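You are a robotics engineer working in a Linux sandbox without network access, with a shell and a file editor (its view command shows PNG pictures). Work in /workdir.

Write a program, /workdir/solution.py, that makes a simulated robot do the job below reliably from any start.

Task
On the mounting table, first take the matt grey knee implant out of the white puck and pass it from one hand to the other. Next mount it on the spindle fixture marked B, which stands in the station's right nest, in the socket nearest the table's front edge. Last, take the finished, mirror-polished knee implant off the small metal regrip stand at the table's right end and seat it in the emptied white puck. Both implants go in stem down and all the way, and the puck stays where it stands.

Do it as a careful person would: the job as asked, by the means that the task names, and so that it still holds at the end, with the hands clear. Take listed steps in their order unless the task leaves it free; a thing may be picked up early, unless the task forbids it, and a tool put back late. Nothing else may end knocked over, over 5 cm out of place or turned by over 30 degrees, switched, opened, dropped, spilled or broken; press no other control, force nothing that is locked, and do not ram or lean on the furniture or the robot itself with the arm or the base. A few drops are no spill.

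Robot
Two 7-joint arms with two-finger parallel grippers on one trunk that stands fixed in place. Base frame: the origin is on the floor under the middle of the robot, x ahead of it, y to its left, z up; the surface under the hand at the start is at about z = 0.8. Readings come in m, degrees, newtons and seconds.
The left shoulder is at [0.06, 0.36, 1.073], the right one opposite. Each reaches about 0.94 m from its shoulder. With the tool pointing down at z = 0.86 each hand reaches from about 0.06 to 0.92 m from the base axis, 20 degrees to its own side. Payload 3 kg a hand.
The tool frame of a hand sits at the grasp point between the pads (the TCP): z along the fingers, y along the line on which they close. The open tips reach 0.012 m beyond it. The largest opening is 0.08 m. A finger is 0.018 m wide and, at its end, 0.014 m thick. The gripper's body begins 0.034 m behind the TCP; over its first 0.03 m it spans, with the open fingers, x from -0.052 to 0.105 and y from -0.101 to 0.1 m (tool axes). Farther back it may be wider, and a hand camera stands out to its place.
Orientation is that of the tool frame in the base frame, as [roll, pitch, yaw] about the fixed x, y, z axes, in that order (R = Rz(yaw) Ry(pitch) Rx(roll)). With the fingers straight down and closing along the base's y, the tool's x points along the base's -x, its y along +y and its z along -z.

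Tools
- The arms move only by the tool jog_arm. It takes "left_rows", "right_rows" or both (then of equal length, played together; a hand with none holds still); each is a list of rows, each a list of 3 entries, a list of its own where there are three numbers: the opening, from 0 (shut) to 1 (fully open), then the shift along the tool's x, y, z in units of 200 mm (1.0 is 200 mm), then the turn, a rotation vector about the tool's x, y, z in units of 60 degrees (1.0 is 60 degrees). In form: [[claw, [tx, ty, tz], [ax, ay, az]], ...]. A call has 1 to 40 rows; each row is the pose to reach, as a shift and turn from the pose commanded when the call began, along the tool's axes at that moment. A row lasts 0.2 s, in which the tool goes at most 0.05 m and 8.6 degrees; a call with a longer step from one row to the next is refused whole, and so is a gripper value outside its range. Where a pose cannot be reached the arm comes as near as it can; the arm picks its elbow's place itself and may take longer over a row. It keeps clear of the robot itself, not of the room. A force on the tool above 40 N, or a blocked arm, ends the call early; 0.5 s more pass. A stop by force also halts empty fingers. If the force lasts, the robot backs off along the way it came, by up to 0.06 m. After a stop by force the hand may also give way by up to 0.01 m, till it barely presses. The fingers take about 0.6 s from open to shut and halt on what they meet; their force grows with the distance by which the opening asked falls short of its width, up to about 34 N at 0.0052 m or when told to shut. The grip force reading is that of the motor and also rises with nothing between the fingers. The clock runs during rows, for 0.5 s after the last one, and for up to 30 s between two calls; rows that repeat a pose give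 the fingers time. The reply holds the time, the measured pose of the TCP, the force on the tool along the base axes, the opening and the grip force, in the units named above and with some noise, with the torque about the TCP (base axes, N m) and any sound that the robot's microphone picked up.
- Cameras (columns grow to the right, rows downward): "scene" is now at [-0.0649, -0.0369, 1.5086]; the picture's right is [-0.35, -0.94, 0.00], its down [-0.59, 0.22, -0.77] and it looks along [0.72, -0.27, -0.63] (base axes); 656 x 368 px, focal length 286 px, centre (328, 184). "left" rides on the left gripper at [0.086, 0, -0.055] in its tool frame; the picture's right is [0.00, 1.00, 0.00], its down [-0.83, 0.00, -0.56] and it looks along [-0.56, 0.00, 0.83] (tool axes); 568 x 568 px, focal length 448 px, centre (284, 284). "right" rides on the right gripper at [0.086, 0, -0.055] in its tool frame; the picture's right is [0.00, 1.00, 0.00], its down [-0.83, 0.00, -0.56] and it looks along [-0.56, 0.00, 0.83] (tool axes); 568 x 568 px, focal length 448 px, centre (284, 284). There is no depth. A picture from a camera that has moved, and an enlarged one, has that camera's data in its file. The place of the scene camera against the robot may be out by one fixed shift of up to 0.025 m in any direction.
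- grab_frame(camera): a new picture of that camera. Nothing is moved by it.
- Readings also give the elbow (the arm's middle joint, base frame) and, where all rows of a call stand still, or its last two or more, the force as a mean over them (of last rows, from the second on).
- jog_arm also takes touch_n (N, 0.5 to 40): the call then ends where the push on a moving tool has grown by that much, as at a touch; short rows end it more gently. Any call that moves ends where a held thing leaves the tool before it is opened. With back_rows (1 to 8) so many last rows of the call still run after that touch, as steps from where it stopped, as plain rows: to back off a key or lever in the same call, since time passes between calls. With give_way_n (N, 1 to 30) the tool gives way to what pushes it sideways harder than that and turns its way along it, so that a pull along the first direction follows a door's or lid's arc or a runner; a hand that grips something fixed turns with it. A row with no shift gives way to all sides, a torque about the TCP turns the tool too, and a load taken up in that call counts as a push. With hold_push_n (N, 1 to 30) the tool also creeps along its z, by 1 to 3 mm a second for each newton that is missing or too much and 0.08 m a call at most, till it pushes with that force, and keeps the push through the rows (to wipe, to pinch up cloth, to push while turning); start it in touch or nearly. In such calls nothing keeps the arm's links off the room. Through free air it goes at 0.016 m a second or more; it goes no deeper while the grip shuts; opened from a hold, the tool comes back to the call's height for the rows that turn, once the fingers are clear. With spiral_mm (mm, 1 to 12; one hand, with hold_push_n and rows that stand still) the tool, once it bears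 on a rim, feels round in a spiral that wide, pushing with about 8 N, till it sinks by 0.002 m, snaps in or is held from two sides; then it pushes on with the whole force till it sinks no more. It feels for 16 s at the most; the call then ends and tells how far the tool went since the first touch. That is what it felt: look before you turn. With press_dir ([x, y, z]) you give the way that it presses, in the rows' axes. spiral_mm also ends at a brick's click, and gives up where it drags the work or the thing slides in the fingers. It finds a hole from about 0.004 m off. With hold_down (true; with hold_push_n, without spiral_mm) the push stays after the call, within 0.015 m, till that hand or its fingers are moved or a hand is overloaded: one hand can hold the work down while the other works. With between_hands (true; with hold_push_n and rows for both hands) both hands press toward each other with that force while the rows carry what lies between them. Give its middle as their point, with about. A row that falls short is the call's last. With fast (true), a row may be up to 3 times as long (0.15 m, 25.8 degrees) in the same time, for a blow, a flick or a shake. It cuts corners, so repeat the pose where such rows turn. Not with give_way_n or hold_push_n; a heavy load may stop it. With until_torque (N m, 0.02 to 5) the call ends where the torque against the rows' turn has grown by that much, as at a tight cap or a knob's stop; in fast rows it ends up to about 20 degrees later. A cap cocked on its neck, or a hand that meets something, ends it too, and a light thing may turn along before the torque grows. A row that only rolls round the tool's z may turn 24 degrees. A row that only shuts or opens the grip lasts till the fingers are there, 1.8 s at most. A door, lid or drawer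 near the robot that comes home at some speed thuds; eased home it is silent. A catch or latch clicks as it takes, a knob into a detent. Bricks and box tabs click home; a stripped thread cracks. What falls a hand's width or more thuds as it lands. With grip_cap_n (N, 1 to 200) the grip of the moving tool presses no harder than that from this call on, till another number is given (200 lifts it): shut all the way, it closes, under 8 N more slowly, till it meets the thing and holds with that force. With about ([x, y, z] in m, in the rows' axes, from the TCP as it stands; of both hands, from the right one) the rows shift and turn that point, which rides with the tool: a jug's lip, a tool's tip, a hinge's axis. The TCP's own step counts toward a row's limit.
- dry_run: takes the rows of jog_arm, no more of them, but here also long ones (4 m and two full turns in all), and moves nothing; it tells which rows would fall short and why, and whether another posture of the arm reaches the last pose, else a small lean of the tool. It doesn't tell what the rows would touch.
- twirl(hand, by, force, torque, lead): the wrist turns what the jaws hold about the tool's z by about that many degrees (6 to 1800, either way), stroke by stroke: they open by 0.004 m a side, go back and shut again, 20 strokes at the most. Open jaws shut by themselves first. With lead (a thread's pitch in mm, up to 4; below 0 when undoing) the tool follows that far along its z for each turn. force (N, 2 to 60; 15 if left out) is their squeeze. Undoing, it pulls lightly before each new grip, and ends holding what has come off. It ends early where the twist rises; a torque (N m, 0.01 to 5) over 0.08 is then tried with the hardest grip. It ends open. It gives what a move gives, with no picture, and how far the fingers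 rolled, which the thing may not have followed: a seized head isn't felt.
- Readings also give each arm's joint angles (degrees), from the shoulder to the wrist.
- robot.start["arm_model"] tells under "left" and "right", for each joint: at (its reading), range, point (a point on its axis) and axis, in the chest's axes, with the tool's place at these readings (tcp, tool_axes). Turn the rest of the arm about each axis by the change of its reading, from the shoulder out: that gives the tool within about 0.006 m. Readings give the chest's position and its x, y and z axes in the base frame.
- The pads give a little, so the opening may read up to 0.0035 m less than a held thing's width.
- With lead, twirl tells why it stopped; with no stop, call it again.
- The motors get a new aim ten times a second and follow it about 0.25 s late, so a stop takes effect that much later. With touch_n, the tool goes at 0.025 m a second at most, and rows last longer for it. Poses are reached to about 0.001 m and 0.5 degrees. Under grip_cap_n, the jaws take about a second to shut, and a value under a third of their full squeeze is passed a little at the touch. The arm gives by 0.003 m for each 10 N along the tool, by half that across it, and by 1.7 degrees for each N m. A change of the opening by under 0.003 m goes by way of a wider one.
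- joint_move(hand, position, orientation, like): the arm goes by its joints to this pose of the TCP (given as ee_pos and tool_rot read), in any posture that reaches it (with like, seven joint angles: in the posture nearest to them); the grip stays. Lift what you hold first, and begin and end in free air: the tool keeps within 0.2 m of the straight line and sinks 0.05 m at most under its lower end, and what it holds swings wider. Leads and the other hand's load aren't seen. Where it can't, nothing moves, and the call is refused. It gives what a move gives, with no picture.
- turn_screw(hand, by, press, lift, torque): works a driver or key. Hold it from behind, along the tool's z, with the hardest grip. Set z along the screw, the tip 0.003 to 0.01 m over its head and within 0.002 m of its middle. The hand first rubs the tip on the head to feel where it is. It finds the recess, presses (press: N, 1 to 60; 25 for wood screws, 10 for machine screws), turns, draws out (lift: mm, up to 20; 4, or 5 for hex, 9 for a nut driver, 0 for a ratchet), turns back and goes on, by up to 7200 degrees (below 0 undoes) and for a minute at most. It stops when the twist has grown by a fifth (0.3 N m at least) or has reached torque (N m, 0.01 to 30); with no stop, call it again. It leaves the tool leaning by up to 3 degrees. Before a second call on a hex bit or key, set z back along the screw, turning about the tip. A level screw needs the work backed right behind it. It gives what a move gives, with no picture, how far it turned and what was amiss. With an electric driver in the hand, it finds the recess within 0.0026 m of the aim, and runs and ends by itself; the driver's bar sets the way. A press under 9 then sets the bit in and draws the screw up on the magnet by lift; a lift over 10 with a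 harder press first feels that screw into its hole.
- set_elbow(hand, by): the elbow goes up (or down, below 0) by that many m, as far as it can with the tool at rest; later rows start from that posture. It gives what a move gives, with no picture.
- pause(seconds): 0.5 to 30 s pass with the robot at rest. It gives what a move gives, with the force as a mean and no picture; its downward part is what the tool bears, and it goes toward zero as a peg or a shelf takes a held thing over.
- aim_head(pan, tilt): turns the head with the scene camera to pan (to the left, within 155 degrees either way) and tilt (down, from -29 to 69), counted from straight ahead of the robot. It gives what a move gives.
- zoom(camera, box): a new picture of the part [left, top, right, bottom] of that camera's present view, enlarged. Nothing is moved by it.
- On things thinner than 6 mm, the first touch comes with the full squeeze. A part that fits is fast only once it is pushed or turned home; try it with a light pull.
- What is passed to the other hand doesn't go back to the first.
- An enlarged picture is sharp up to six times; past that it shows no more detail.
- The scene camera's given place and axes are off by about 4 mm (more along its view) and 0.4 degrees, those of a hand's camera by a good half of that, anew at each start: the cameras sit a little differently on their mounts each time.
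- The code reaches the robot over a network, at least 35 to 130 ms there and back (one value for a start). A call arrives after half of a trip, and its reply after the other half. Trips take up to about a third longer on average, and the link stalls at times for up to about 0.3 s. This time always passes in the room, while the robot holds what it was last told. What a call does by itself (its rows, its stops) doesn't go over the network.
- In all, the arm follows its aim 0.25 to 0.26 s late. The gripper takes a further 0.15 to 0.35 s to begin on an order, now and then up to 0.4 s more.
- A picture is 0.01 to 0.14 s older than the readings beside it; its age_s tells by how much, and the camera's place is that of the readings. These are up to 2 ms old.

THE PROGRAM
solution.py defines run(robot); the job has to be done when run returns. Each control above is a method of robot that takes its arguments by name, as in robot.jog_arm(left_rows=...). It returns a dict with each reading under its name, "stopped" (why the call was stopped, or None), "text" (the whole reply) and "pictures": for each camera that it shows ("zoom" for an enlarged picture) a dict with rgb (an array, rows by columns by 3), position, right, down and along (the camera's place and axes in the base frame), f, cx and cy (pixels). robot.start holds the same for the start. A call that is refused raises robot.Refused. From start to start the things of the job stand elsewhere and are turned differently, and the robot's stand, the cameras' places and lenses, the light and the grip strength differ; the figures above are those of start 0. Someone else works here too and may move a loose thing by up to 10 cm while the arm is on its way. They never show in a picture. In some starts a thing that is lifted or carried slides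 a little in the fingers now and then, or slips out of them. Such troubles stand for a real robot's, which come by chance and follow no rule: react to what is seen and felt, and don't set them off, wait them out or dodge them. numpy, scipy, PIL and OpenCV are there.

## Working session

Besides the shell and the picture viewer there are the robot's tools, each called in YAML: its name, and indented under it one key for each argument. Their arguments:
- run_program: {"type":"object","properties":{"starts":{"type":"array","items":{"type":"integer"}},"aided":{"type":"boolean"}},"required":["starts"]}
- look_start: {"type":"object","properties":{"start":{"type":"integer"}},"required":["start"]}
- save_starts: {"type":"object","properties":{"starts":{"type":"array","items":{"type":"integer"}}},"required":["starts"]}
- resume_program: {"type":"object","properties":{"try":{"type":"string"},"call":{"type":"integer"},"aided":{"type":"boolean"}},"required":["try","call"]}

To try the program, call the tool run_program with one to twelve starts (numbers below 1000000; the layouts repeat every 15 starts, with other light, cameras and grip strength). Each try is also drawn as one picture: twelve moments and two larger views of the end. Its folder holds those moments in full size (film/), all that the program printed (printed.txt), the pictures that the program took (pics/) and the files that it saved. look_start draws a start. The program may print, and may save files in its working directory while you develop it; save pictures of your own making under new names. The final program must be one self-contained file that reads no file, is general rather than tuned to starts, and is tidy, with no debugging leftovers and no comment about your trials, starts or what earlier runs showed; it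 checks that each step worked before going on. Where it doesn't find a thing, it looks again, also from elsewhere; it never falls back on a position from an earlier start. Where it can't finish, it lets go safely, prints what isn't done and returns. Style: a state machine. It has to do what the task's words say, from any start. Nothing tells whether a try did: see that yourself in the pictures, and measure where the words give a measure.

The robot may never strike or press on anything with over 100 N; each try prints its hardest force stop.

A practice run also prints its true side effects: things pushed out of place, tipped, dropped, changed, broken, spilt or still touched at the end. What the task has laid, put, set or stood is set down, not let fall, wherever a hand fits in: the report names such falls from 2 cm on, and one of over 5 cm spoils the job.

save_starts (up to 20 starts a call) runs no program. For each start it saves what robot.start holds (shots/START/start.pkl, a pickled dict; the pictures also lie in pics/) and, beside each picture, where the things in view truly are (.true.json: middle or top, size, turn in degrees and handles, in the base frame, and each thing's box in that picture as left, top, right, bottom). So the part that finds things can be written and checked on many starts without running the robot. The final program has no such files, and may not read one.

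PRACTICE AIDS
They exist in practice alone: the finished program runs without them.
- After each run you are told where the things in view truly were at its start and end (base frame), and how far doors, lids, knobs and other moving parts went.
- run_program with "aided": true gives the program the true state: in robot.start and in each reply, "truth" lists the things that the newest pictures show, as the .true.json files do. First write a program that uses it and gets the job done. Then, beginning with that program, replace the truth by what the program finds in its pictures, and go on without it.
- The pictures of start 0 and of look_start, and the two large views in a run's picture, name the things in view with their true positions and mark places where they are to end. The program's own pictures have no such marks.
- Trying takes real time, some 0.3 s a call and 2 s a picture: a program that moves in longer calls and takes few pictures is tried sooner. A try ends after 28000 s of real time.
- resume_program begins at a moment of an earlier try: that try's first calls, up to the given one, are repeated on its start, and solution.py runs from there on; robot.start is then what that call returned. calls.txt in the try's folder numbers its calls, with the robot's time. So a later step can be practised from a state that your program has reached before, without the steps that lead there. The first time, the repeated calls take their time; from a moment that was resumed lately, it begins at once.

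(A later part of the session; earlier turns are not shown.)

run_program:
  starts: [6000,6001,6002,6003,6005,6006,6007,6008,6009,6010,6012,6013]

```text
start 6000: the program ran to its end; ended at 207 s after 99 calls; force stops 0; side effects: none; picture: runs/081_start6000/film.png
truly, at the start (base frame, m): matt knee implant middle [0.53, -0.3, 0.859], turned -90.0 degrees; fixture B socket 1 top [0.845, -0.01, 1.03], turned -110.0 degrees; polished knee implant middle [0.695, -0.65, 1.029], turned -30.0 degrees; white puck socket top [0.53, -0.3, 0.82], turned -90.0 degrees
truly, at the end (base frame, m): matt knee implant middle [0.846, -0.01, 1.069], turned -98.0 degrees; fixture B socket 1 top [0.845, -0.01, 1.03], turned -110.0 degrees; polished knee implant middle [0.53, -0.3, 0.859], turned 30.0 degrees; white puck socket top [0.53, -0.3, 0.82], turned -90.0 degrees; catch tray middle [0.695, -0.02, 0.807], turned -90.0 degrees; right turning nest middle [0.9, -0.01, 0.959], turned to 0.0 degrees (shut 0.0, open 360.0); spindle fixture middle [0.9, -0.01, 1.19], turned -90.0 degrees; left turning nest middle [0.9, 0.31, 0.959], turned to 0.0 degrees (shut 0.0, open 360.0); spindle fixture middle [0.9, 0.31, 1.19], turned -90.0 degrees; middle table drawer middle [0.62, 0.257, 0.665], slid to 0.0 (shut 0.0, open 0.38)
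truly, parts that move: right turning nest turns from 0 (shut) to 360 (open) degrees: -0 at the start, -0 to -0 on the way, 0 at the end; left turning nest turns from 0 (shut) to 360 (open) degrees: 0 at the start, 0 to 0 on the way, 0 at the end; middle table drawer slides from 0 (shut) to 380 (open) mm: 0 at the start, 0 to 0 on the way, 0 at the end; right table drawer slides from 0 (shut) to 380 (open) mm: 0 at the start, 0 to 0 on the way, 0 at the end
The job is done.

start 6001: the program ran to its end; ended at 211 s after 98 calls; force stops 0; side effects: none; picture: runs/081_start6001/film.png
truly, at the start (base frame, m): matt knee implant middle [0.465, -0.3, 0.859], turned -90.0 degrees; fixture B socket 1 top [0.795, -0.01, 1.03], turned -110.0 degrees; polished knee implant middle [0.645, -0.65, 1.029], turned -30.0 degrees; white puck socket top [0.465, -0.3, 0.82], turned -90.0 degrees
truly, at the end (base frame, m): matt knee implant middle [0.795, -0.01, 1.069], turned -99.0 degrees; fixture B socket 1 top [0.795, -0.01, 1.03], turned -110.0 degrees; polished knee implant middle [0.465, -0.3, 0.859], turned 30.0 degrees; white puck socket top [0.465, -0.3, 0.82], turned -90.0 degrees; catch tray middle [0.63, -0.02, 0.807], turned -90.0 degrees; right turning nest middle [0.85, -0.01, 0.959], turned to 0.0 degrees (shut 0.0, open 360.0); spindle fixture middle [0.85, -0.01, 1.19], turned -90.0 degrees; left turning nest middle [0.85, 0.31, 0.959], turned to 0.0 degrees (shut 0.0, open 360.0); spindle fixture middle [0.85, 0.31, 1.19], turned -90.0 degrees; middle table drawer middle [0.57, 0.257, 0.665], slid to 0.0 (shut 0.0, open 0.38)
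truly, parts that move: right turning nest turns from 0 (shut) to 360 (open) degrees: -0 at the start, -0 to -0 on the way, 0 at the end; left turning nest turns from 0 (shut) to 360 (open) degrees: 0 at the start, 0 to 0 on the way, 0 at the end; middle table drawer slides from 0 (shut) to 380 (open) mm: 0 at the start, 0 to 0 on the way, 0 at the end; right table drawer slides from 0 (shut) to 380 (open) mm: 0 at the start, 0 to 0 on the way, 0 at the end
The job is done.

start 6002: the program ran to its end; ended at 220 s after 103 calls; force stops 0; side effects: none; picture: runs/081_start6002/film.png
truly, at the start (base frame, m): matt knee implant middle [0.578, -0.3, 0.859], turned -90.0 degrees; fixture B socket 1 top [0.795, -0.01, 1.03], turned -110.0 degrees; polished knee implant middle [0.645, -0.65, 1.029], turned -30.0 degrees; white puck socket top [0.578, -0.3, 0.82], turned -90.0 degrees
truly, at the end (base frame, m): matt knee implant middle [0.794, -0.01, 1.069], turned -96.0 degrees; fixture B socket 1 top [0.795, -0.01, 1.03], turned -110.0 degrees; polished knee implant middle [0.579, -0.3, 0.859], turned 30.0 degrees; white puck socket top [0.578, -0.3, 0.82], turned -90.0 degrees; right turning nest middle [0.85, -0.01, 0.959], turned to 0.0 degrees (shut 0.0, open 360.0); catch tray middle [0.743, -0.02, 0.807], turned -90.0 degrees; spindle fixture middle [0.85, -0.01, 1.19], turned -90.0 degrees; catch tray middle [0.743, 0.3, 0.807], turned -90.0 degrees; left turning nest middle [0.85, 0.31, 0.959], turned to 0.0 degrees (shut 0.0, open 360.0); spindle fixture middle [0.85, 0.31, 1.19], turned -90.0 degrees; middle table drawer middle [0.57, 0.257, 0.665], slid to 0.0 (shut 0.0, open 0.38)
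truly, parts that move: right turning nest turns from 0 (shut) to 360 (open) degrees: -0 at the start, -0 to -0 on the way, 0 at the end; left turning nest turns from 0 (shut) to 360 (open) degrees: 0 at the start, 0 to 0 on the way, 0 at the end; middle table drawer slides from 0 (shut) to 380 (open) mm: 0 at the start, 0 to 0 on the way, 0 at the end; right table drawer slides from 0 (shut) to 380 (open) mm: 0 at the start, 0 to 0 on the way, 0 at the end
The job is done.

start 6003: the program ran to its end; ended at 241 s after 115 calls; force stops 0; side effects: none; picture: runs/081_start6003/film.png
truly, at the start (base frame, m): matt knee implant middle [0.447, -0.3, 0.859], turned -90.0 degrees; fixture B socket 1 top [0.795, -0.01, 1.03], turned -110.0 degrees; polished knee implant middle [0.645, -0.65, 1.029], turned -30.0 degrees; white puck socket top [0.447, -0.3, 0.82], turned -90.0 degrees; spindle fixture middle [0.85, -0.01, 1.19], turned -90.0 degrees; right turning nest middle [0.85, -0.01, 0.959], turned to -0.0 degrees (shut 0.0, open 360.0); spindle fixture middle [0.85, 0.31, 1.19], turned -90.0 degrees
truly, at the end (base frame, m): matt knee implant middle [0.796, -0.01, 1.069], turned -99.0 degrees; fixture B socket 1 top [0.795, -0.01, 1.03], turned -110.0 degrees; polished knee implant middle [0.448, -0.3, 0.859], turned 30.0 degrees; white puck socket top [0.447, -0.3, 0.82], turned -90.0 degrees; catch tray middle [0.612, -0.02, 0.807], turned -90.0 degrees; right turning nest middle [0.85, -0.01, 0.959], turned to 0.0 degrees (shut 0.0, open 360.0); spindle fixture middle [0.85, -0.01, 1.19], turned -90.0 degrees; left turning nest middle [0.85, 0.31, 0.959], turned to 0.0 degrees (shut 0.0, open 360.0); spindle fixture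 middle [0.85, 0.31, 1.19], turned -90.0 degrees; middle table drawer middle [0.57, 0.257, 0.665], slid to 0.0 (shut 0.0, open 0.38)
truly, parts that move: right turning nest turns from 0 (shut) to 360 (open) degrees: -0 at the start, -0 to -0 on the way, 0 at the end; left turning nest turns from 0 (shut) to 360 (open) degrees: 0 at the start, 0 to 0 on the way, 0 at the end; middle table drawer slides from 0 (shut) to 380 (open) mm: 0 at the start, 0 to 0 on the way, 0 at the end; right table drawer slides from 0 (shut) to 380 (open) mm: 0 at the start, 0 to 0 on the way, 0 at the end
The job is done.

start 6005: the program ran to its end; ended at 232 s after 110 calls; force stops 0; side effects: none; picture: runs/081_start6005/film.png
truly, at the start (base frame, m): matt knee implant middle [0.505, -0.3, 0.859], turned -90.0 degrees; fixture B socket 1 top [0.845, -0.01, 1.03], turned -110.0 degrees; polished knee implant middle [0.695, -0.65, 1.029], turned -30.0 degrees; white puck socket top [0.505, -0.3, 0.82], turned -90.0 degrees; spindle fixture middle [0.9, -0.01, 1.19], turned -90.0 degrees
truly, at the end (base frame, m): matt knee implant middle [0.845, -0.01, 1.069], turned -100.0 degrees; fixture B socket 1 top [0.845, -0.01, 1.03], turned -110.0 degrees; polished knee implant middle [0.505, -0.301, 0.859], turned 30.0 degrees; white puck socket top [0.505, -0.3, 0.82], turned -90.0 degrees; catch tray middle [0.67, -0.02, 0.807], turned -90.0 degrees; right turning nest middle [0.9, -0.01, 0.959], turned to 0.0 degrees (shut 0.0, open 360.0); spindle fixture middle [0.9, -0.01, 1.19], turned -90.0 degrees; left turning nest middle [0.9, 0.31, 0.959], turned to 0.0 degrees (shut 0.0, open 360.0); spindle fixture middle [0.9, 0.31, 1.19], turned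 -90.0 degrees; middle table drawer middle [0.62, 0.257, 0.665], slid to 0.0 (shut 0.0, open 0.38)
truly, parts that move: right turning nest turns from 0 (shut) to 360 (open) degrees: -0 at the start, -0 to -0 on the way, 0 at the end; left turning nest turns from 0 (shut) to 360 (open) degrees: 0 at the start, 0 to 0 on the way, 0 at the end; middle table drawer slides from 0 (shut) to 380 (open) mm: 0 at the start, 0 to 0 on the way, 0 at the end; right table drawer slides from 0 (shut) to 380 (open) mm: 0 at the start, 0 to 0 on the way, 0 at the end
The job is done.

start 6006: the program ran to its end; ended at 246 s after 116 calls; force stops 0; side effects: none; picture: runs/081_start6006/film.png
truly, at the start (base frame, m): matt knee implant middle [0.552, -0.25, 0.859], turned -90.0 degrees; fixture B socket 1 top [0.745, 0.04, 1.03], turned -110.0 degrees; polished knee implant middle [0.595, -0.6, 1.029], turned -30.0 degrees; white puck socket top [0.552, -0.25, 0.82], turned -90.0 degrees
truly, at the end (base frame, m): matt knee implant middle [0.745, 0.04, 1.069], turned -93.0 degrees; fixture B socket 1 top [0.745, 0.04, 1.03], turned -110.0 degrees; polished knee implant middle [0.552, -0.251, 0.859], turned 30.0 degrees; white puck socket top [0.552, -0.25, 0.82], turned -90.0 degrees; right turning nest middle [0.8, 0.04, 0.959], turned to 0.0 degrees (shut 0.0, open 360.0); spindle fixture middle [0.8, 0.04, 1.19], turned -90.0 degrees; catch tray middle [0.717, 0.03, 0.807], turned -90.0 degrees; left turning nest middle [0.8, 0.36, 0.959], turned to 0.0 degrees (shut 0.0, open 360.0); catch tray middle [0.717, 0.35, 0.807], turned -90.0 degrees; spindle fixture middle [0.8, 0.36, 1.19], turned -90.0 degrees; middle table drawer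 middle [0.52, 0.307, 0.665], slid to 0.0 (shut 0.0, open 0.38); carrier puck middle [0.552, -0.25, 0.823], turned -90.0 degrees
truly, parts that move: right turning nest turns from 0 (shut) to 360 (open) degrees: -0 at the start, -0 to -0 on the way, 0 at the end; left turning nest turns from 0 (shut) to 360 (open) degrees: 0 at the start, 0 to 0 on the way, 0 at the end; middle table drawer slides from 0 (shut) to 380 (open) mm: 0 at the start, 0 to 0 on the way, 0 at the end; right table drawer slides from 0 (shut) to 380 (open) mm: 0 at the start, 0 to 0 on the way, 0 at the end
The job is done.

start 6007: the program ran to its end; ended at 232 s after 105 calls; force stops 0; side effects: none; picture: runs/081_start6007/film.png
truly, at the start (base frame, m): matt knee implant middle [0.536, -0.25, 0.859], turned -90.0 degrees; fixture B socket 1 top [0.845, 0.04, 1.03], turned -110.0 degrees; polished knee implant middle [0.695, -0.6, 1.029], turned -30.0 degrees; white puck socket top [0.536, -0.25, 0.82], turned -90.0 degrees
truly, at the end (base frame, m): matt knee implant middle [0.845, 0.039, 1.069], turned -96.0 degrees; fixture B socket 1 top [0.845, 0.04, 1.03], turned -110.0 degrees; polished knee implant middle [0.537, -0.249, 0.859], turned 30.0 degrees; white puck socket top [0.536, -0.25, 0.82], turned -90.0 degrees; catch tray middle [0.701, 0.03, 0.807], turned -90.0 degrees; right turning nest middle [0.9, 0.04, 0.959], turned to 0.0 degrees (shut 0.0, open 360.0); spindle fixture middle [0.9, 0.04, 1.19], turned -90.0 degrees; catch tray middle [0.701, 0.35, 0.807], turned -90.0 degrees; left turning nest middle [0.9, 0.36, 0.959], turned to 0.0 degrees (shut 0.0, open 360.0); spindle fixture middle [0.9, 0.36, 1.19], turned -90.0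 degrees; middle table drawer middle [0.62, 0.307, 0.665], slid to 0.0 (shut 0.0, open 0.38); carrier puck middle [0.536, -0.25, 0.823], turned -90.0 degrees
truly, parts that move: right turning nest turns from 0 (shut) to 360 (open) degrees: -0 at the start, -0 to -0 on the way, 0 at the end; left turning nest turns from 0 (shut) to 360 (open) degrees: 0 at the start, 0 to 0 on the way, 0 at the end; middle table drawer slides from 0 (shut) to 380 (open) mm: 0 at the start, 0 to 0 on the way, 0 at the end; right table drawer slides from 0 (shut) to 380 (open) mm: 0 at the start, 0 to 0 on the way, 0 at the end
The job is done.

start 6008: the program ran to its end; ended at 228 s after 109 calls; force stops 0; side effects: none; picture: runs/081_start6008/film.png
truly, at the start (base frame, m): matt knee implant middle [0.428, -0.35, 0.859], turned -90.0 degrees; fixture B socket 1 top [0.745, -0.06, 1.03], turned -110.0 degrees; polished knee implant middle [0.595, -0.7, 1.029], turned -30.0 degrees; spindle fixture middle [0.8, -0.06, 1.19], turned -90.0 degrees; spindle fixture middle [0.8, 0.26, 1.19], turned -90.0 degrees
truly, at the end (base frame, m): matt knee implant middle [0.745, -0.06, 1.069], turned -101.0 degrees; fixture B socket 1 top [0.745, -0.06, 1.03], turned -110.0 degrees; polished knee implant middle [0.429, -0.351, 0.859], turned 30.0 degrees; white puck socket top [0.428, -0.35, 0.82], turned -90.0 degrees; catch tray middle [0.593, -0.07, 0.807], turned -90.0 degrees; right turning nest middle [0.8, -0.06, 0.959], turned to -0.0 degrees (shut 0.0, open 360.0); spindle fixture middle [0.8, -0.06, 1.19], turned -90.0 degrees; left turning nest middle [0.8, 0.26, 0.959], turned to 0.0 degrees (shut 0.0, open 360.0); spindle fixture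 middle [0.8, 0.26, 1.19], turned -90.0 degrees; middle table drawer middle [0.52, 0.207, 0.665], slid to 0.0 (shut 0.0, open 0.38)
truly, parts that move: right turning nest turns from 0 (shut) to 360 (open) degrees: -0 at the start, -0 to -0 on the way, -0 at the end; left turning nest turns from 0 (shut) to 360 (open) degrees: 0 at the start, 0 to 0 on the way, 0 at the end; middle table drawer slides from 0 (shut) to 380 (open) mm: 0 at the start, 0 to 0 on the way, 0 at the end; right table drawer slides from 0 (shut) to 380 (open) mm: 0 at the start, 0 to 0 on the way, 0 at the end
The job is done.

start 6009: the program ran to its end; ended at 234 s after 107 calls; force stops 0; side effects: none; picture: runs/081_start6009/film.png
truly, at the start (base frame, m): matt knee implant middle [0.411, -0.3, 0.859], turned -90.0 degrees; fixture B socket 1 top [0.745, -0.01, 1.03], turned -110.0 degrees; polished knee implant middle [0.578, -0.666, 1.029], turned 133.0 degrees; white puck socket top [0.411, -0.3, 0.82], turned -90.0 degrees; spindle fixture middle [0.8, -0.01, 1.19], turned -90.0 degrees
truly, at the end (base frame, m): matt knee implant middle [0.744, -0.011, 1.069], turned -91.0 degrees; fixture B socket 1 top [0.745, -0.01, 1.03], turned -110.0 degrees; polished knee implant middle [0.412, -0.299, 0.859], turned 30.0 degrees; white puck socket top [0.412, -0.3, 0.82], turned -90.0 degrees; catch tray middle [0.576, -0.02, 0.807], turned -90.0 degrees; right turning nest middle [0.8, -0.01, 0.959], turned to -0.0 degrees (shut 0.0, open 360.0); spindle fixture middle [0.8, -0.01, 1.19], turned -90.0 degrees; left turning nest middle [0.8, 0.31, 0.959], turned to 0.0 degrees (shut 0.0, open 360.0); spindle fixture middle [0.8, 0.31, 1.19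], turned -90.0 degrees; middle table drawer middle [0.52, 0.257, 0.665], slid to 0.0 (shut 0.0, open 0.38)
truly, parts that move: right turning nest turns from 0 (shut) to 360 (open) degrees: -0 at the start, -0 to -0 on the way, -0 at the end; left turning nest turns from 0 (shut) to 360 (open) degrees: 0 at the start, 0 to 0 on the way, 0 at the end; middle table drawer slides from 0 (shut) to 380 (open) mm: 0 at the start, 0 to 0 on the way, 0 at the end; right table drawer slides from 0 (shut) to 380 (open) mm: 0 at the start, 0 to 0 on the way, 0 at the end
The job is done.

start 6010: the program ran to its end; ended at 217 s after 101 calls; force stops 0; side effects: none; picture: runs/081_start6010/film.png
truly, at the start (base frame, m): matt knee implant middle [0.593, -0.25, 0.859], turned -90.0 degrees; fixture B socket 1 top [0.795, 0.04, 1.03], turned -110.0 degrees; polished knee implant middle [0.645, -0.6, 1.029], turned -30.0 degrees; white puck socket top [0.593, -0.25, 0.82], turned -90.0 degrees; spindle fixture middle [0.85, 0.04, 1.19], turned -90.0 degrees
truly, at the end (base frame, m): matt knee implant middle [0.795, 0.039, 1.069], turned -98.0 degrees; fixture B socket 1 top [0.795, 0.04, 1.03], turned -110.0 degrees; polished knee implant middle [0.593, -0.251, 0.859], turned 30.0 degrees; white puck socket top [0.593, -0.25, 0.82], turned -90.0 degrees; right turning nest middle [0.85, 0.04, 0.959], turned to -0.0 degrees (shut 0.0, open 360.0); catch tray middle [0.758, 0.03, 0.807], turned -90.0 degrees; spindle fixture middle [0.85, 0.04, 1.19], turned -90.0 degrees; left turning nest middle [0.85, 0.36, 0.959], turned to 0.0 degrees (shut 0.0, open 360.0); catch tray middle [0.758, 0.35, 0.807], turned -90.0 degrees; spindle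 fixture middle [0.85, 0.36, 1.19], turned -90.0 degrees; middle table drawer middle [0.57, 0.307, 0.665], slid to 0.0 (shut 0.0, open 0.38); carrier puck middle [0.593, -0.25, 0.823], turned -90.0 degrees
truly, parts that move: right turning nest turns from 0 (shut) to 360 (open) degrees: -0 at the start, -0 to -0 on the way, -0 at the end; left turning nest turns from 0 (shut) to 360 (open) degrees: 0 at the start, 0 to 0 on the way, 0 at the end; middle table drawer slides from 0 (shut) to 380 (open) mm: 0 at the start, 0 to 0 on the way, 0 at the end; right table drawer slides from 0 (shut) to 380 (open) mm: 0 at the start, 0 to 0 on the way, 0 at the end
The job is done.

start 6012: the program ran to its end; ended at 217 s after 101 calls; force stops 0; side effects: none; picture: runs/081_start6012/film.png
truly, at the start (base frame, m): matt knee implant middle [0.422, -0.3, 0.859], turned -90.0 degrees; fixture B socket 1 top [0.745, -0.01, 1.03], turned -110.0 degrees; polished knee implant middle [0.595, -0.65, 1.029], turned -30.0 degrees; white puck socket top [0.422, -0.3, 0.82], turned -90.0 degrees; spindle fixture middle [0.8, -0.01, 1.19], turned -90.0 degrees
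truly, at the end (base frame, m): matt knee implant middle [0.746, -0.01, 1.069], turned -99.0 degrees; fixture B socket 1 top [0.745, -0.01, 1.03], turned -110.0 degrees; polished knee implant middle [0.423, -0.3, 0.859], turned 30.0 degrees; white puck socket top [0.422, -0.3, 0.82], turned -90.0 degrees; catch tray middle [0.587, -0.02, 0.807], turned -90.0 degrees; right turning nest middle [0.8, -0.01, 0.959], turned to -0.0 degrees (shut 0.0, open 360.0); spindle fixture middle [0.8, -0.01, 1.19], turned -90.0 degrees; left turning nest middle [0.8, 0.31, 0.959], turned to 0.0 degrees (shut 0.0, open 360.0); spindle fixture middle [0.8, 0.31, 1.19], turned -90.0 degrees; middle table drawer middle [0.52, 0.257, 0.665], slid to 0.0 (shut 0.0, open 0.38)
truly, parts that move: right turning nest turns from 0 (shut) to 360 (open) degrees: -0 at the start, -0 to -0 on the way, -0 at the end; left turning nest turns from 0 (shut) to 360 (open) degrees: 0 at the start, 0 to 0 on the way, 0 at the end; middle table drawer slides from 0 (shut) to 380 (open) mm: 0 at the start, 0 to 0 on the way, 0 at the end; right table drawer slides from 0 (shut) to 380 (open) mm: 0 at the start, 0 to 0 on the way, 0 at the end
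The job is done.

start 6013: the program ran to its end; ended at 204 s after 99 calls; force stops 0; side effects: none; picture: runs/081_start6013/film.png
truly, at the start (base frame, m): matt knee implant middle [0.56, -0.3, 0.859], turned -90.0 degrees; fixture B socket 1 top [0.845, -0.01, 1.03], turned -110.0 degrees; polished knee implant middle [0.695, -0.65, 1.029], turned -30.0 degrees; white puck socket top [0.56, -0.3, 0.82], turned -90.0 degrees
truly, at the end (base frame, m): matt knee implant middle [0.844, -0.01, 1.069], turned -97.0 degrees; fixture B socket 1 top [0.845, -0.01, 1.03], turned -110.0 degrees; polished knee implant middle [0.561, -0.299, 0.859], turned 30.0 degrees; white puck socket top [0.56, -0.3, 0.82], turned -90.0 degrees; catch tray middle [0.725, -0.02, 0.807], turned -90.0 degrees; right turning nest middle [0.9, -0.01, 0.959], turned to 0.0 degrees (shut 0.0, open 360.0); catch tray middle [0.725, 0.3, 0.807], turned -90.0 degrees; spindle fixture middle [0.9, -0.01, 1.19], turned -90.0 degrees; left turning nest middle [0.9, 0.31, 0.959], turned to 0.0 degrees (shut 0.0, open 360.0); spindle fixture middle [0.9, 0.31, 1.19], turned -90.0 degrees; middle table drawer middle [0.62, 0.257, 0.665], slid to 0.0 (shut 0.0, open 0.38)
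truly, parts that move: right turning nest turns from 0 (shut) to 360 (open) degrees: -0 at the start, -0 to -0 on the way, 0 at the end; left turning nest turns from 0 (shut) to 360 (open) degrees: 0 at the start, 0 to 0 on the way, 0 at the end; middle table drawer slides from 0 (shut) to 380 (open) mm: 0 at the start, 0 to 0 on the way, 0 at the end; right table drawer slides from 0 (shut) to 380 (open) mm: 0 at the start, 0 to 0 on the way, 0 at the end
The job is done.
```

```bash
cd /workdir; cp solution.py final_v3.py; awk 'length>120{print FILENAME": "FNR}' solution.py
```

```text
(no output)
```

run_program:
  starts: [6004,6011,6014,44497,110055,287777,363642,458123,612345,737371,848488,959599]

```text
start 6004: the program ran to its end; ended at 230 s after 111 calls; force stops 0; side effects: none; picture: runs/082_start6004/film.png
truly, at the start (base frame, m): matt knee implant middle [0.452, -0.3, 0.859], turned -90.0 degrees; fixture B socket 1 top [0.795, -0.01, 1.03], turned -110.0 degrees; polished knee implant middle [0.645, -0.65, 1.029], turned -30.0 degrees; white puck socket top [0.452, -0.3, 0.82], turned -90.0 degrees
truly, at the end (base frame, m): matt knee implant middle [0.795, -0.01, 1.069], turned -99.0 degrees; fixture B socket 1 top [0.795, -0.01, 1.03], turned -110.0 degrees; polished knee implant middle [0.453, -0.3, 0.859], turned 30.0 degrees; white puck socket top [0.452, -0.3, 0.82], turned -90.0 degrees; catch tray middle [0.617, -0.02, 0.807], turned -90.0 degrees; right turning nest middle [0.85, -0.01, 0.959], turned to 0.0 degrees (shut 0.0, open 360.0); spindle fixture middle [0.85, -0.01, 1.19], turned -90.0 degrees; left turning nest middle [0.85, 0.31, 0.959], turned to 0.0 degrees (shut 0.0, open 360.0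); spindle fixture middle [0.85, 0.31, 1.19], turned -90.0 degrees; middle table drawer middle [0.57, 0.257, 0.665], slid to 0.0 (shut 0.0, open 0.38)
truly, parts that move: right turning nest turns from 0 (shut) to 360 (open) degrees: -0 at the start, -0 to -0 on the way, 0 at the end; left turning nest turns from 0 (shut) to 360 (open) degrees: 0 at the start, 0 to 0 on the way, 0 at the end; middle table drawer slides from 0 (shut) to 380 (open) mm: 0 at the start, 0 to 0 on the way, 0 at the end; right table drawer slides from 0 (shut) to 380 (open) mm: 0 at the start, 0 to 0 on the way, 0 at the end
The job is done.

start 6011: the program ran to its end; ended at 229 s after 104 calls; force stops 0; side effects: none; picture: runs/082_start6011/film.png
truly, at the start (base frame, m): matt knee implant middle [0.454, -0.3, 0.859], turned -90.0 degrees; fixture B socket 1 top [0.795, -0.01, 1.03], turned -110.0 degrees; polished knee implant middle [0.645, -0.65, 1.029], turned -30.0 degrees; white puck socket top [0.454, -0.3, 0.82], turned -90.0 degrees; spindle fixture middle [0.85, -0.01, 1.19], turned -90.0 degrees
truly, at the end (base frame, m): matt knee implant middle [0.795, -0.01, 1.069], turned -96.0 degrees; fixture B socket 1 top [0.795, -0.01, 1.03], turned -110.0 degrees; polished knee implant middle [0.454, -0.3, 0.859], turned 30.0 degrees; white puck socket top [0.454, -0.3, 0.82], turned -90.0 degrees; catch tray middle [0.619, -0.02, 0.807], turned -90.0 degrees; right turning nest middle [0.85, -0.01, 0.959], turned to -0.0 degrees (shut 0.0, open 360.0); spindle fixture middle [0.85, -0.01, 1.19], turned -90.0 degrees; left turning nest middle [0.85, 0.31, 0.959], turned to 0.0 degrees (shut 0.0, open 360.0); spindle fixture middle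 [0.85, 0.31, 1.19], turned -90.0 degrees; middle table drawer middle [0.57, 0.257, 0.665], slid to 0.0 (shut 0.0, open 0.38)
truly, parts that move: right turning nest turns from 0 (shut) to 360 (open) degrees: -0 at the start, -0 to -0 on the way, -0 at the end; left turning nest turns from 0 (shut) to 360 (open) degrees: 0 at the start, 0 to 0 on the way, 0 at the end; middle table drawer slides from 0 (shut) to 380 (open) mm: 0 at the start, 0 to 0 on the way, 0 at the end; right table drawer slides from 0 (shut) to 380 (open) mm: 0 at the start, 0 to 0 on the way, 0 at the end
The job is done.

start 6014: the program ran to its end; ended at 231 s after 110 calls; force stops 0; side effects: none; picture: runs/082_start6014/film.png
truly, at the start (base frame, m): matt knee implant middle [0.454, -0.3, 0.859], turned -90.0 degrees; fixture B socket 1 top [0.745, -0.01, 1.03], turned -110.0 degrees; polished knee implant middle [0.595, -0.65, 1.029], turned -30.0 degrees; white puck socket top [0.454, -0.3, 0.82], turned -90.0 degrees; spindle fixture middle [0.8, -0.01, 1.19], turned -90.0 degrees; right turning nest middle [0.8, -0.01, 0.959], turned to -0.0 degrees (shut 0.0, open 360.0); spindle fixture middle [0.8, 0.31, 1.19], turned -90.0 degrees
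truly, at the end (base frame, m): matt knee implant middle [0.746, -0.011, 1.069], turned -99.0 degrees; fixture B socket 1 top [0.745, -0.01, 1.03], turned -110.0 degrees; polished knee implant middle [0.456, -0.301, 0.859], turned 30.0 degrees; white puck socket top [0.455, -0.3, 0.82], turned -90.0 degrees; catch tray middle [0.619, -0.02, 0.807], turned -90.0 degrees; right turning nest middle [0.8, -0.01, 0.959], turned to 0.0 degrees (shut 0.0, open 360.0); catch tray middle [0.619, 0.3, 0.807], turned -90.0 degrees; spindle fixture middle [0.8, -0.01, 1.19], turned -90.0 degrees; left turning nest middle [0.8, 0.31, 0.959], turned to 0.0 degrees (shut 0.0, open 360.0); spindle fixture middle [0.8, 0.31, 1.19], turned -90.0 degrees; middle table drawer middle [0.52, 0.257, 0.665], slid to 0.0 (shut 0.0, open 0.38)
truly, parts that move: right turning nest turns from 0 (shut) to 360 (open) degrees: -0 at the start, -0 to -0 on the way, 0 at the end; left turning nest turns from 0 (shut) to 360 (open) degrees: 0 at the start, 0 to 0 on the way, 0 at the end; middle table drawer slides from 0 (shut) to 380 (open) mm: 0 at the start, 0 to 0 on the way, 0 at the end; right table drawer slides from 0 (shut) to 380 (open) mm: 0 at the start, 0 to 0 on the way, 0 at the end
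The job is done.

start 44497: the program ran to its end; ended at 237 s after 111 calls; force stops 0; side effects: none; picture: runs/082_start44497/film.png
truly, at the start (base frame, m): matt knee implant middle [0.536, -0.25, 0.859], turned -90.0 degrees; fixture B socket 1 top [0.845, 0.04, 1.03], turned -110.0 degrees; polished knee implant middle [0.695, -0.6, 1.029], turned -30.0 degrees; white puck socket top [0.536, -0.25, 0.82], turned -90.0 degrees; spindle fixture middle [0.9, 0.04, 1.19], turned -90.0 degrees
truly, at the end (base frame, m): matt knee implant middle [0.846, 0.04, 1.069], turned -93.0 degrees; fixture B socket 1 top [0.845, 0.04, 1.03], turned -110.0 degrees; polished knee implant middle [0.537, -0.251, 0.859], turned 30.0 degrees; white puck socket top [0.536, -0.25, 0.82], turned -90.0 degrees; catch tray middle [0.701, 0.03, 0.807], turned -90.0 degrees; right turning nest middle [0.9, 0.04, 0.959], turned to -0.0 degrees (shut 0.0, open 360.0); spindle fixture middle [0.9, 0.04, 1.19], turned -90.0 degrees; catch tray middle [0.701, 0.35, 0.807], turned -90.0 degrees; left turning nest middle [0.9, 0.36, 0.959], turned to 0.0 degrees (shut 0.0, open 360.0); spindle fixture middle [0.9, 0.36, 1.19], turned -90.0 degrees; middle table drawer middle [0.62, 0.307, 0.665], slid to 0.0 (shut 0.0, open 0.38); carrier puck middle [0.536, -0.25, 0.823], turned -90.0 degrees
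truly, parts that move: right turning nest turns from 0 (shut) to 360 (open) degrees: -0 at the start, -0 to -0 on the way, -0 at the end; left turning nest turns from 0 (shut) to 360 (open) degrees: 0 at the start, 0 to 0 on the way, 0 at the end; middle table drawer slides from 0 (shut) to 380 (open) mm: 0 at the start, 0 to 0 on the way, 0 at the end; right table drawer slides from 0 (shut) to 380 (open) mm: 0 at the start, 0 to 0 on the way, 0 at the end
The job is done.

start 110055: the program ran to its end; ended at 226 s after 102 calls; force stops 0; side effects: none; picture: runs/082_start110055/film.png
truly, at the start (base frame, m): matt knee implant middle [0.53, -0.3, 0.859], turned -90.0 degrees; fixture B socket 1 top [0.845, -0.01, 1.03], turned -110.0 degrees; polished knee implant middle [0.695, -0.65, 1.029], turned -30.0 degrees; white puck socket top [0.53, -0.3, 0.82], turned -90.0 degrees
truly, at the end (base frame, m): matt knee implant middle [0.845, -0.01, 1.069], turned -101.0 degrees; fixture B socket 1 top [0.845, -0.01, 1.03], turned -110.0 degrees; polished knee implant middle [0.53, -0.301, 0.859], turned 30.0 degrees; white puck socket top [0.53, -0.301, 0.82], turned -90.0 degrees; catch tray middle [0.695, -0.02, 0.807], turned -90.0 degrees; right turning nest middle [0.9, -0.01, 0.959], turned to -0.0 degrees (shut 0.0, open 360.0); spindle fixture middle [0.9, -0.01, 1.19], turned -90.0 degrees; left turning nest middle [0.9, 0.31, 0.959], turned to 0.0 degrees (shut 0.0, open 360.0); spindle fixture middle [0.9, 0.31, 1.19], turned -90.0 degrees; middle table drawer middle [0.62, 0.257, 0.665], slid to 0.0 (shut 0.0, open 0.38)
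truly, parts that move: right turning nest turns from 0 (shut) to 360 (open) degrees: -0 at the start, -0 to -0 on the way, -0 at the end; left turning nest turns from 0 (shut) to 360 (open) degrees: 0 at the start, 0 to 0 on the way, 0 at the end; middle table drawer slides from 0 (shut) to 380 (open) mm: 0 at the start, 0 to 0 on the way, 0 at the end; right table drawer slides from 0 (shut) to 380 (open) mm: 0 at the start, 0 to 0 on the way, 0 at the end
The job is done.

start 287777: the program ran to its end; ended at 207 s after 98 calls; force stops 0; side effects: none; picture: runs/082_start287777/film.png
truly, at the start (base frame, m): matt knee implant middle [0.578, -0.3, 0.859], turned -90.0 degrees; fixture B socket 1 top [0.795, -0.01, 1.03], turned -110.0 degrees; polished knee implant middle [0.645, -0.65, 1.029], turned -30.0 degrees; white puck socket top [0.578, -0.3, 0.82], turned -90.0 degrees
truly, at the end (base frame, m): matt knee implant middle [0.795, -0.01, 1.069], turned -99.0 degrees; fixture B socket 1 top [0.795, -0.01, 1.03], turned -110.0 degrees; polished knee implant middle [0.578, -0.3, 0.859], turned 30.0 degrees; white puck socket top [0.579, -0.3, 0.82], turned -90.0 degrees; right turning nest middle [0.85, -0.01, 0.959], turned to -0.0 degrees (shut 0.0, open 360.0); catch tray middle [0.743, -0.02, 0.807], turned -90.0 degrees; spindle fixture middle [0.85, -0.01, 1.19], turned -90.0 degrees; catch tray middle [0.743, 0.3, 0.807], turned -90.0 degrees; left turning nest middle [0.85, 0.31, 0.959], turned to 0.0 degrees (shut 0.0, open 360.0); spindle fixture middle [0.85, 0.31, 1.19], turned -90.0 degrees; middle table drawer middle [0.57, 0.257, 0.665], slid to 0.0 (shut 0.0, open 0.38)
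truly, parts that move: right turning nest turns from 0 (shut) to 360 (open) degrees: -0 at the start, -0 to -0 on the way, -0 at the end; left turning nest turns from 0 (shut) to 360 (open) degrees: 0 at the start, 0 to 0 on the way, 0 at the end; middle table drawer slides from 0 (shut) to 380 (open) mm: 0 at the start, 0 to 0 on the way, 0 at the end; right table drawer slides from 0 (shut) to 380 (open) mm: 0 at the start, 0 to 0 on the way, 0 at the end
The job is done.

start 363642: the program ran to its end; ended at 229 s after 108 calls; force stops 0; side effects: none; picture: runs/082_start363642/film.png
truly, at the start (base frame, m): matt knee implant middle [0.422, -0.3, 0.859], turned -90.0 degrees; fixture B socket 1 top [0.745, -0.01, 1.03], turned -110.0 degrees; polished knee implant middle [0.595, -0.65, 1.029], turned -30.0 degrees; white puck socket top [0.422, -0.3, 0.82], turned -90.0 degrees; spindle fixture middle [0.8, -0.01, 1.19], turned -90.0 degrees
truly, at the end (base frame, m): matt knee implant middle [0.745, -0.01, 1.069], turned -97.0 degrees; fixture B socket 1 top [0.745, -0.01, 1.03], turned -110.0 degrees; polished knee implant middle [0.423, -0.3, 0.859], turned 30.0 degrees; white puck socket top [0.423, -0.3, 0.82], turned -90.0 degrees; catch tray middle [0.587, -0.02, 0.807], turned -90.0 degrees; right turning nest middle [0.8, -0.01, 0.959], turned to 0.0 degrees (shut 0.0, open 360.0); spindle fixture middle [0.8, -0.01, 1.19], turned -90.0 degrees; left turning nest middle [0.8, 0.31, 0.959], turned to 0.0 degrees (shut 0.0, open 360.0); spindle fixture middle [0.8, 0.31, 1.19], turned -90.0 degrees; middle table drawer middle [0.52, 0.257, 0.665], slid to 0.0 (shut 0.0, open 0.38)
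truly, parts that move: right turning nest turns from 0 (shut) to 360 (open) degrees: -0 at the start, -0 to -0 on the way, 0 at the end; left turning nest turns from 0 (shut) to 360 (open) degrees: 0 at the start, 0 to 0 on the way, 0 at the end; middle table drawer slides from 0 (shut) to 380 (open) mm: 0 at the start, 0 to 0 on the way, 0 at the end; right table drawer slides from 0 (shut) to 380 (open) mm: 0 at the start, 0 to 0 on the way, 0 at the end
The job is done.

start 458123: the program ran to its end; ended at 247 s after 111 calls; force stops 0; side effects: none; picture: runs/082_start458123/film.png
truly, at the start (base frame, m): matt knee implant middle [0.428, -0.35, 0.859], turned -90.0 degrees; fixture B socket 1 top [0.745, -0.06, 1.03], turned -110.0 degrees; polished knee implant middle [0.595, -0.7, 1.029], turned -30.0 degrees; white puck socket top [0.428, -0.35, 0.82], turned -90.0 degrees; spindle fixture middle [0.8, -0.06, 1.19], turned -90.0 degrees
truly, at the end (base frame, m): matt knee implant middle [0.745, -0.06, 1.069], turned -105.0 degrees; fixture B socket 1 top [0.745, -0.06, 1.03], turned -110.0 degrees; polished knee implant middle [0.428, -0.35, 0.859], turned 30.0 degrees; white puck socket top [0.428, -0.35, 0.82], turned -90.0 degrees; catch tray middle [0.593, -0.07, 0.807], turned -90.0 degrees; right turning nest middle [0.8, -0.06, 0.959], turned to -0.0 degrees (shut 0.0, open 360.0); spindle fixture middle [0.8, -0.06, 1.19], turned -90.0 degrees; left turning nest middle [0.8, 0.26, 0.959], turned to 0.0 degrees (shut 0.0, open 360.0); spindle fixture middle [0.8, 0.26, 1.19], turned -90.0 degrees; middle table drawer middle [0.52, 0.207, 0.665], slid to 0.0 (shut 0.0, open 0.38)
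truly, parts that move: right turning nest turns from 0 (shut) to 360 (open) degrees: -0 at the start, -0 to -0 on the way, -0 at the end; left turning nest turns from 0 (shut) to 360 (open) degrees: 0 at the start, 0 to 0 on the way, 0 at the end; middle table drawer slides from 0 (shut) to 380 (open) mm: 0 at the start, 0 to 0 on the way, 0 at the end; right table drawer slides from 0 (shut) to 380 (open) mm: 0 at the start, 0 to 0 on the way, 0 at the end
The job is done.

start 612345: the program ran to its end; ended at 210 s after 96 calls; force stops 0; side effects: none; picture: runs/082_start612345/film.png
truly, at the start (base frame, m): matt knee implant middle [0.53, -0.3, 0.859], turned -90.0 degrees; fixture B socket 1 top [0.845, -0.01, 1.03], turned -110.0 degrees; polished knee implant middle [0.695, -0.65, 1.029], turned -30.0 degrees; white puck socket top [0.53, -0.3, 0.82], turned -90.0 degrees; spindle fixture middle [0.9, -0.01, 1.19], turned -90.0 degrees; right turning nest middle [0.9, -0.01, 0.959], turned to -0.0 degrees (shut 0.0, open 360.0)
truly, at the end (base frame, m): matt knee implant middle [0.844, -0.01, 1.069], turned -98.0 degrees; fixture B socket 1 top [0.845, -0.01, 1.03], turned -110.0 degrees; polished knee implant middle [0.531, -0.302, 0.859], turned 30.0 degrees; white puck socket top [0.53, -0.3, 0.82], turned -90.0 degrees; catch tray middle [0.695, -0.02, 0.807], turned -90.0 degrees; right turning nest middle [0.9, -0.01, 0.959], turned to 0.0 degrees (shut 0.0, open 360.0); spindle fixture middle [0.9, -0.01, 1.19], turned -90.0 degrees; left turning nest middle [0.9, 0.31, 0.959], turned to 0.0 degrees (shut 0.0, open 360.0); spindle fixture middle [0.9, 0.31, 1.19], turned -90.0 degrees; middle table drawer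 middle [0.62, 0.257, 0.665], slid to 0.0 (shut 0.0, open 0.38)
truly, parts that move: right turning nest turns from 0 (shut) to 360 (open) degrees: -0 at the start, -0 to -0 on the way, 0 at the end; left turning nest turns from 0 (shut) to 360 (open) degrees: 0 at the start, 0 to 0 on the way, 0 at the end; middle table drawer slides from 0 (shut) to 380 (open) mm: 0 at the start, 0 to 0 on the way, 0 at the end; right table drawer slides from 0 (shut) to 380 (open) mm: 0 at the start, 0 to 0 on the way, 0 at the end
The job is done.

start 737371: the program ran to its end; ended at 228 s after 111 calls; force stops 0; side effects: none; picture: runs/082_start737371/film.png
truly, at the start (base frame, m): matt knee implant middle [0.465, -0.3, 0.859], turned -90.0 degrees; fixture B socket 1 top [0.795, -0.01, 1.03], turned -110.0 degrees; polished knee implant middle [0.645, -0.65, 1.029], turned -30.0 degrees; white puck socket top [0.465, -0.3, 0.82], turned -90.0 degrees; spindle fixture middle [0.85, -0.01, 1.19], turned -90.0 degrees
truly, at the end (base frame, m): matt knee implant middle [0.795, -0.01, 1.069], turned -100.0 degrees; fixture B socket 1 top [0.795, -0.01, 1.03], turned -110.0 degrees; polished knee implant middle [0.467, -0.3, 0.859], turned 30.0 degrees; white puck socket top [0.467, -0.3, 0.82], turned -90.0 degrees; catch tray middle [0.63, -0.02, 0.807], turned -90.0 degrees; right turning nest middle [0.85, -0.01, 0.959], turned to 0.0 degrees (shut 0.0, open 360.0); spindle fixture middle [0.85, -0.01, 1.19], turned -90.0 degrees; left turning nest middle [0.85, 0.31, 0.959], turned to 0.0 degrees (shut 0.0, open 360.0); spindle fixture middle [0.85, 0.31, 1.19], turned -90.0 degrees; middle table drawer middle [0.57, 0.257,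 0.665], slid to 0.0 (shut 0.0, open 0.38)
truly, parts that move: right turning nest turns from 0 (shut) to 360 (open) degrees: -0 at the start, -0 to -0 on the way, 0 at the end; left turning nest turns from 0 (shut) to 360 (open) degrees: 0 at the start, 0 to 0 on the way, 0 at the end; middle table drawer slides from 0 (shut) to 380 (open) mm: 0 at the start, 0 to 0 on the way, 0 at the end; right table drawer slides from 0 (shut) to 380 (open) mm: 0 at the start, 0 to 0 on the way, 0 at the end
The job is done.

start 848488: the program ran to its end; ended at 216 s after 103 calls; force stops 0; side effects: none; picture: runs/082_start848488/film.png
truly, at the start (base frame, m): matt knee implant middle [0.56, -0.3, 0.859], turned -90.0 degrees; fixture B socket 1 top [0.845, -0.01, 1.03], turned -110.0 degrees; polished knee implant middle [0.695, -0.65, 1.029], turned -30.0 degrees; white puck socket top [0.56, -0.3, 0.82], turned -90.0 degrees; spindle fixture middle [0.9, -0.01, 1.19], turned -90.0 degrees
truly, at the end (base frame, m): matt knee implant middle [0.844, -0.009, 1.069], turned -102.0 degrees; fixture B socket 1 top [0.845, -0.01, 1.03], turned -110.0 degrees; polished knee implant middle [0.56, -0.301, 0.859], turned 30.0 degrees; white puck socket top [0.56, -0.3, 0.82], turned -90.0 degrees; catch tray middle [0.725, -0.02, 0.807], turned -90.0 degrees; right turning nest middle [0.9, -0.01, 0.959], turned to -0.0 degrees (shut 0.0, open 360.0); spindle fixture middle [0.9, -0.01, 1.19], turned -90.0 degrees; catch tray middle [0.725, 0.3, 0.807], turned -90.0 degrees; left turning nest middle [0.9, 0.31, 0.959], turned to 0.0 degrees (shut 0.0, open 360.0); spindle fixture middle [0.9, 0.31, 1.19], turned -90.0 degrees; middle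 table drawer middle [0.62, 0.257, 0.665], slid to 0.0 (shut 0.0, open 0.38)
truly, parts that move: right turning nest turns from 0 (shut) to 360 (open) degrees: -0 at the start, -0 to -0 on the way, -0 at the end; left turning nest turns from 0 (shut) to 360 (open) degrees: 0 at the start, 0 to 0 on the way, 0 at the end; middle table drawer slides from 0 (shut) to 380 (open) mm: 0 at the start, 0 to 0 on the way, 0 at the end; right table drawer slides from 0 (shut) to 380 (open) mm: 0 at the start, 0 to 0 on the way, 0 at the end
The job is done.

start 959599: the program ran to its end; ended at 220 s after 104 calls; force stops 0; side effects: none; picture: runs/082_start959599/film.png
truly, at the start (base frame, m): matt knee implant middle [0.452, -0.3, 0.859], turned -90.0 degrees; fixture B socket 1 top [0.795, -0.01, 1.03], turned -110.0 degrees; polished knee implant middle [0.645, -0.65, 1.029], turned -30.0 degrees; white puck socket top [0.452, -0.3, 0.82], turned -90.0 degrees
truly, at the end (base frame, m): matt knee implant middle [0.796, -0.011, 1.069], turned -100.0 degrees; fixture B socket 1 top [0.795, -0.01, 1.03], turned -110.0 degrees; polished knee implant middle [0.453, -0.302, 0.859], turned 30.0 degrees; white puck socket top [0.452, -0.3, 0.82], turned -90.0 degrees; catch tray middle [0.617, -0.02, 0.807], turned -90.0 degrees; right turning nest middle [0.85, -0.01, 0.959], turned to 0.0 degrees (shut 0.0, open 360.0); spindle fixture middle [0.85, -0.01, 1.19], turned -90.0 degrees; left turning nest middle [0.85, 0.31, 0.959], turned to 0.0 degrees (shut 0.0, open 360.0); spindle fixture middle [0.85, 0.31, 1.19], turned -90.0 degrees; middle table drawer middle [0.57, 0.257, 0.665], slid to 0.0 (shut 0.0, open 0.38)
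truly, parts that move: right turning nest turns from 0 (shut) to 360 (open) degrees: -0 at the start, -0 to -0 on the way, 0 at the end; left turning nest turns from 0 (shut) to 360 (open) degrees: 0 at the start, 0 to 0 on the way, 0 at the end; middle table drawer slides from 0 (shut) to 380 (open) mm: 0 at the start, 0 to 0 on the way, 0 at the end; right table drawer slides from 0 (shut) to 380 (open) mm: 0 at the start, 0 to 0 on the way, 0 at the end
The job is done.
```

View /workdir/runs/082_start959599/film.png

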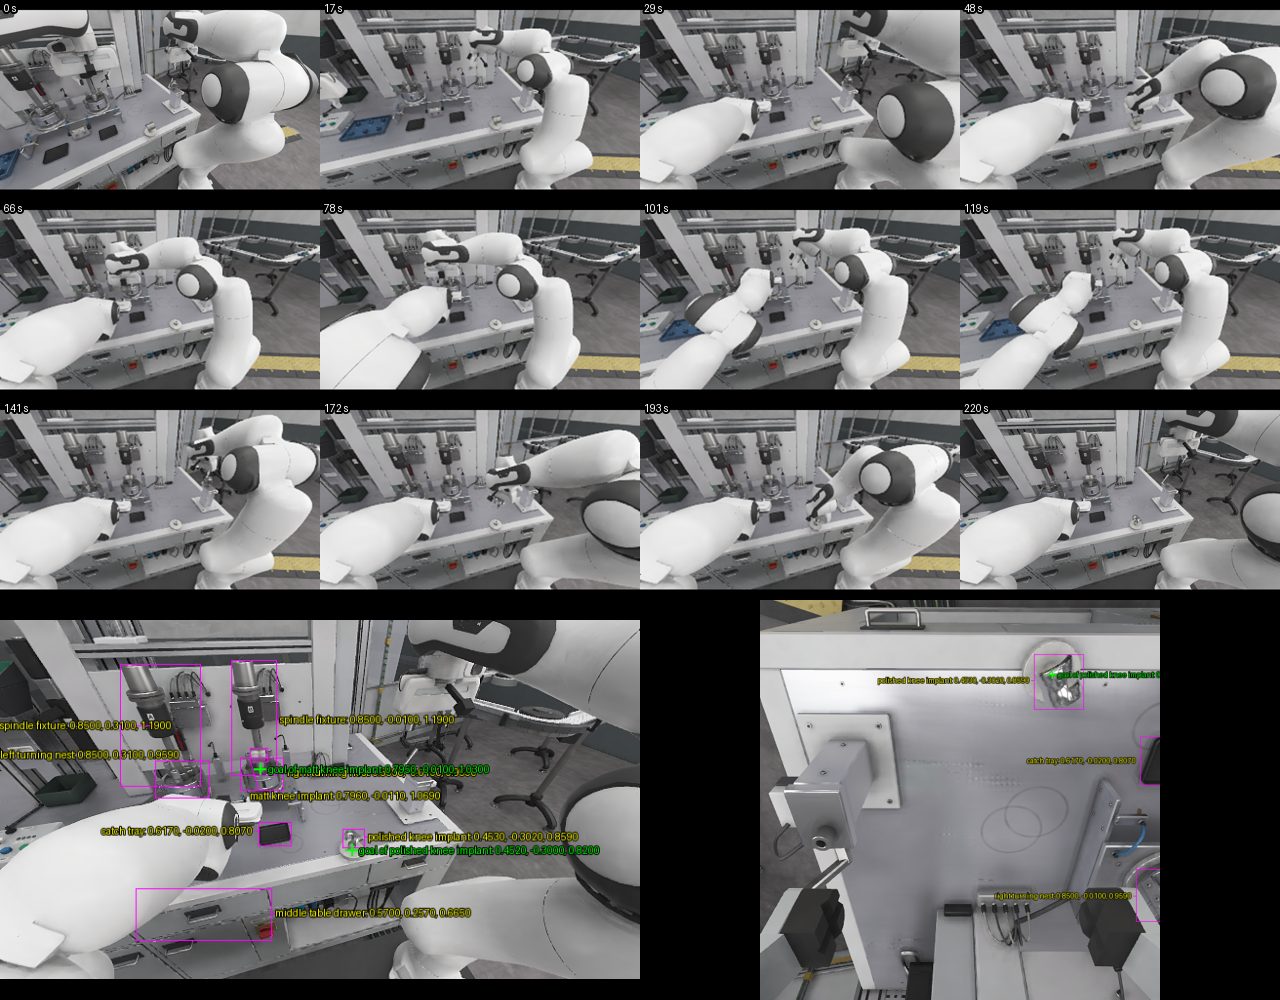

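```bash
cd /workdir; cmp solution.py runs/082_start959599/solution.py && cmp solution.py runs/081_start6000/solution.py && echo "solution.py is the tested file"; cat runs/08[12]_*/printed.txt | sort | uniq -c
```

```text
solution.py is the tested file
     24 The job is done.
```

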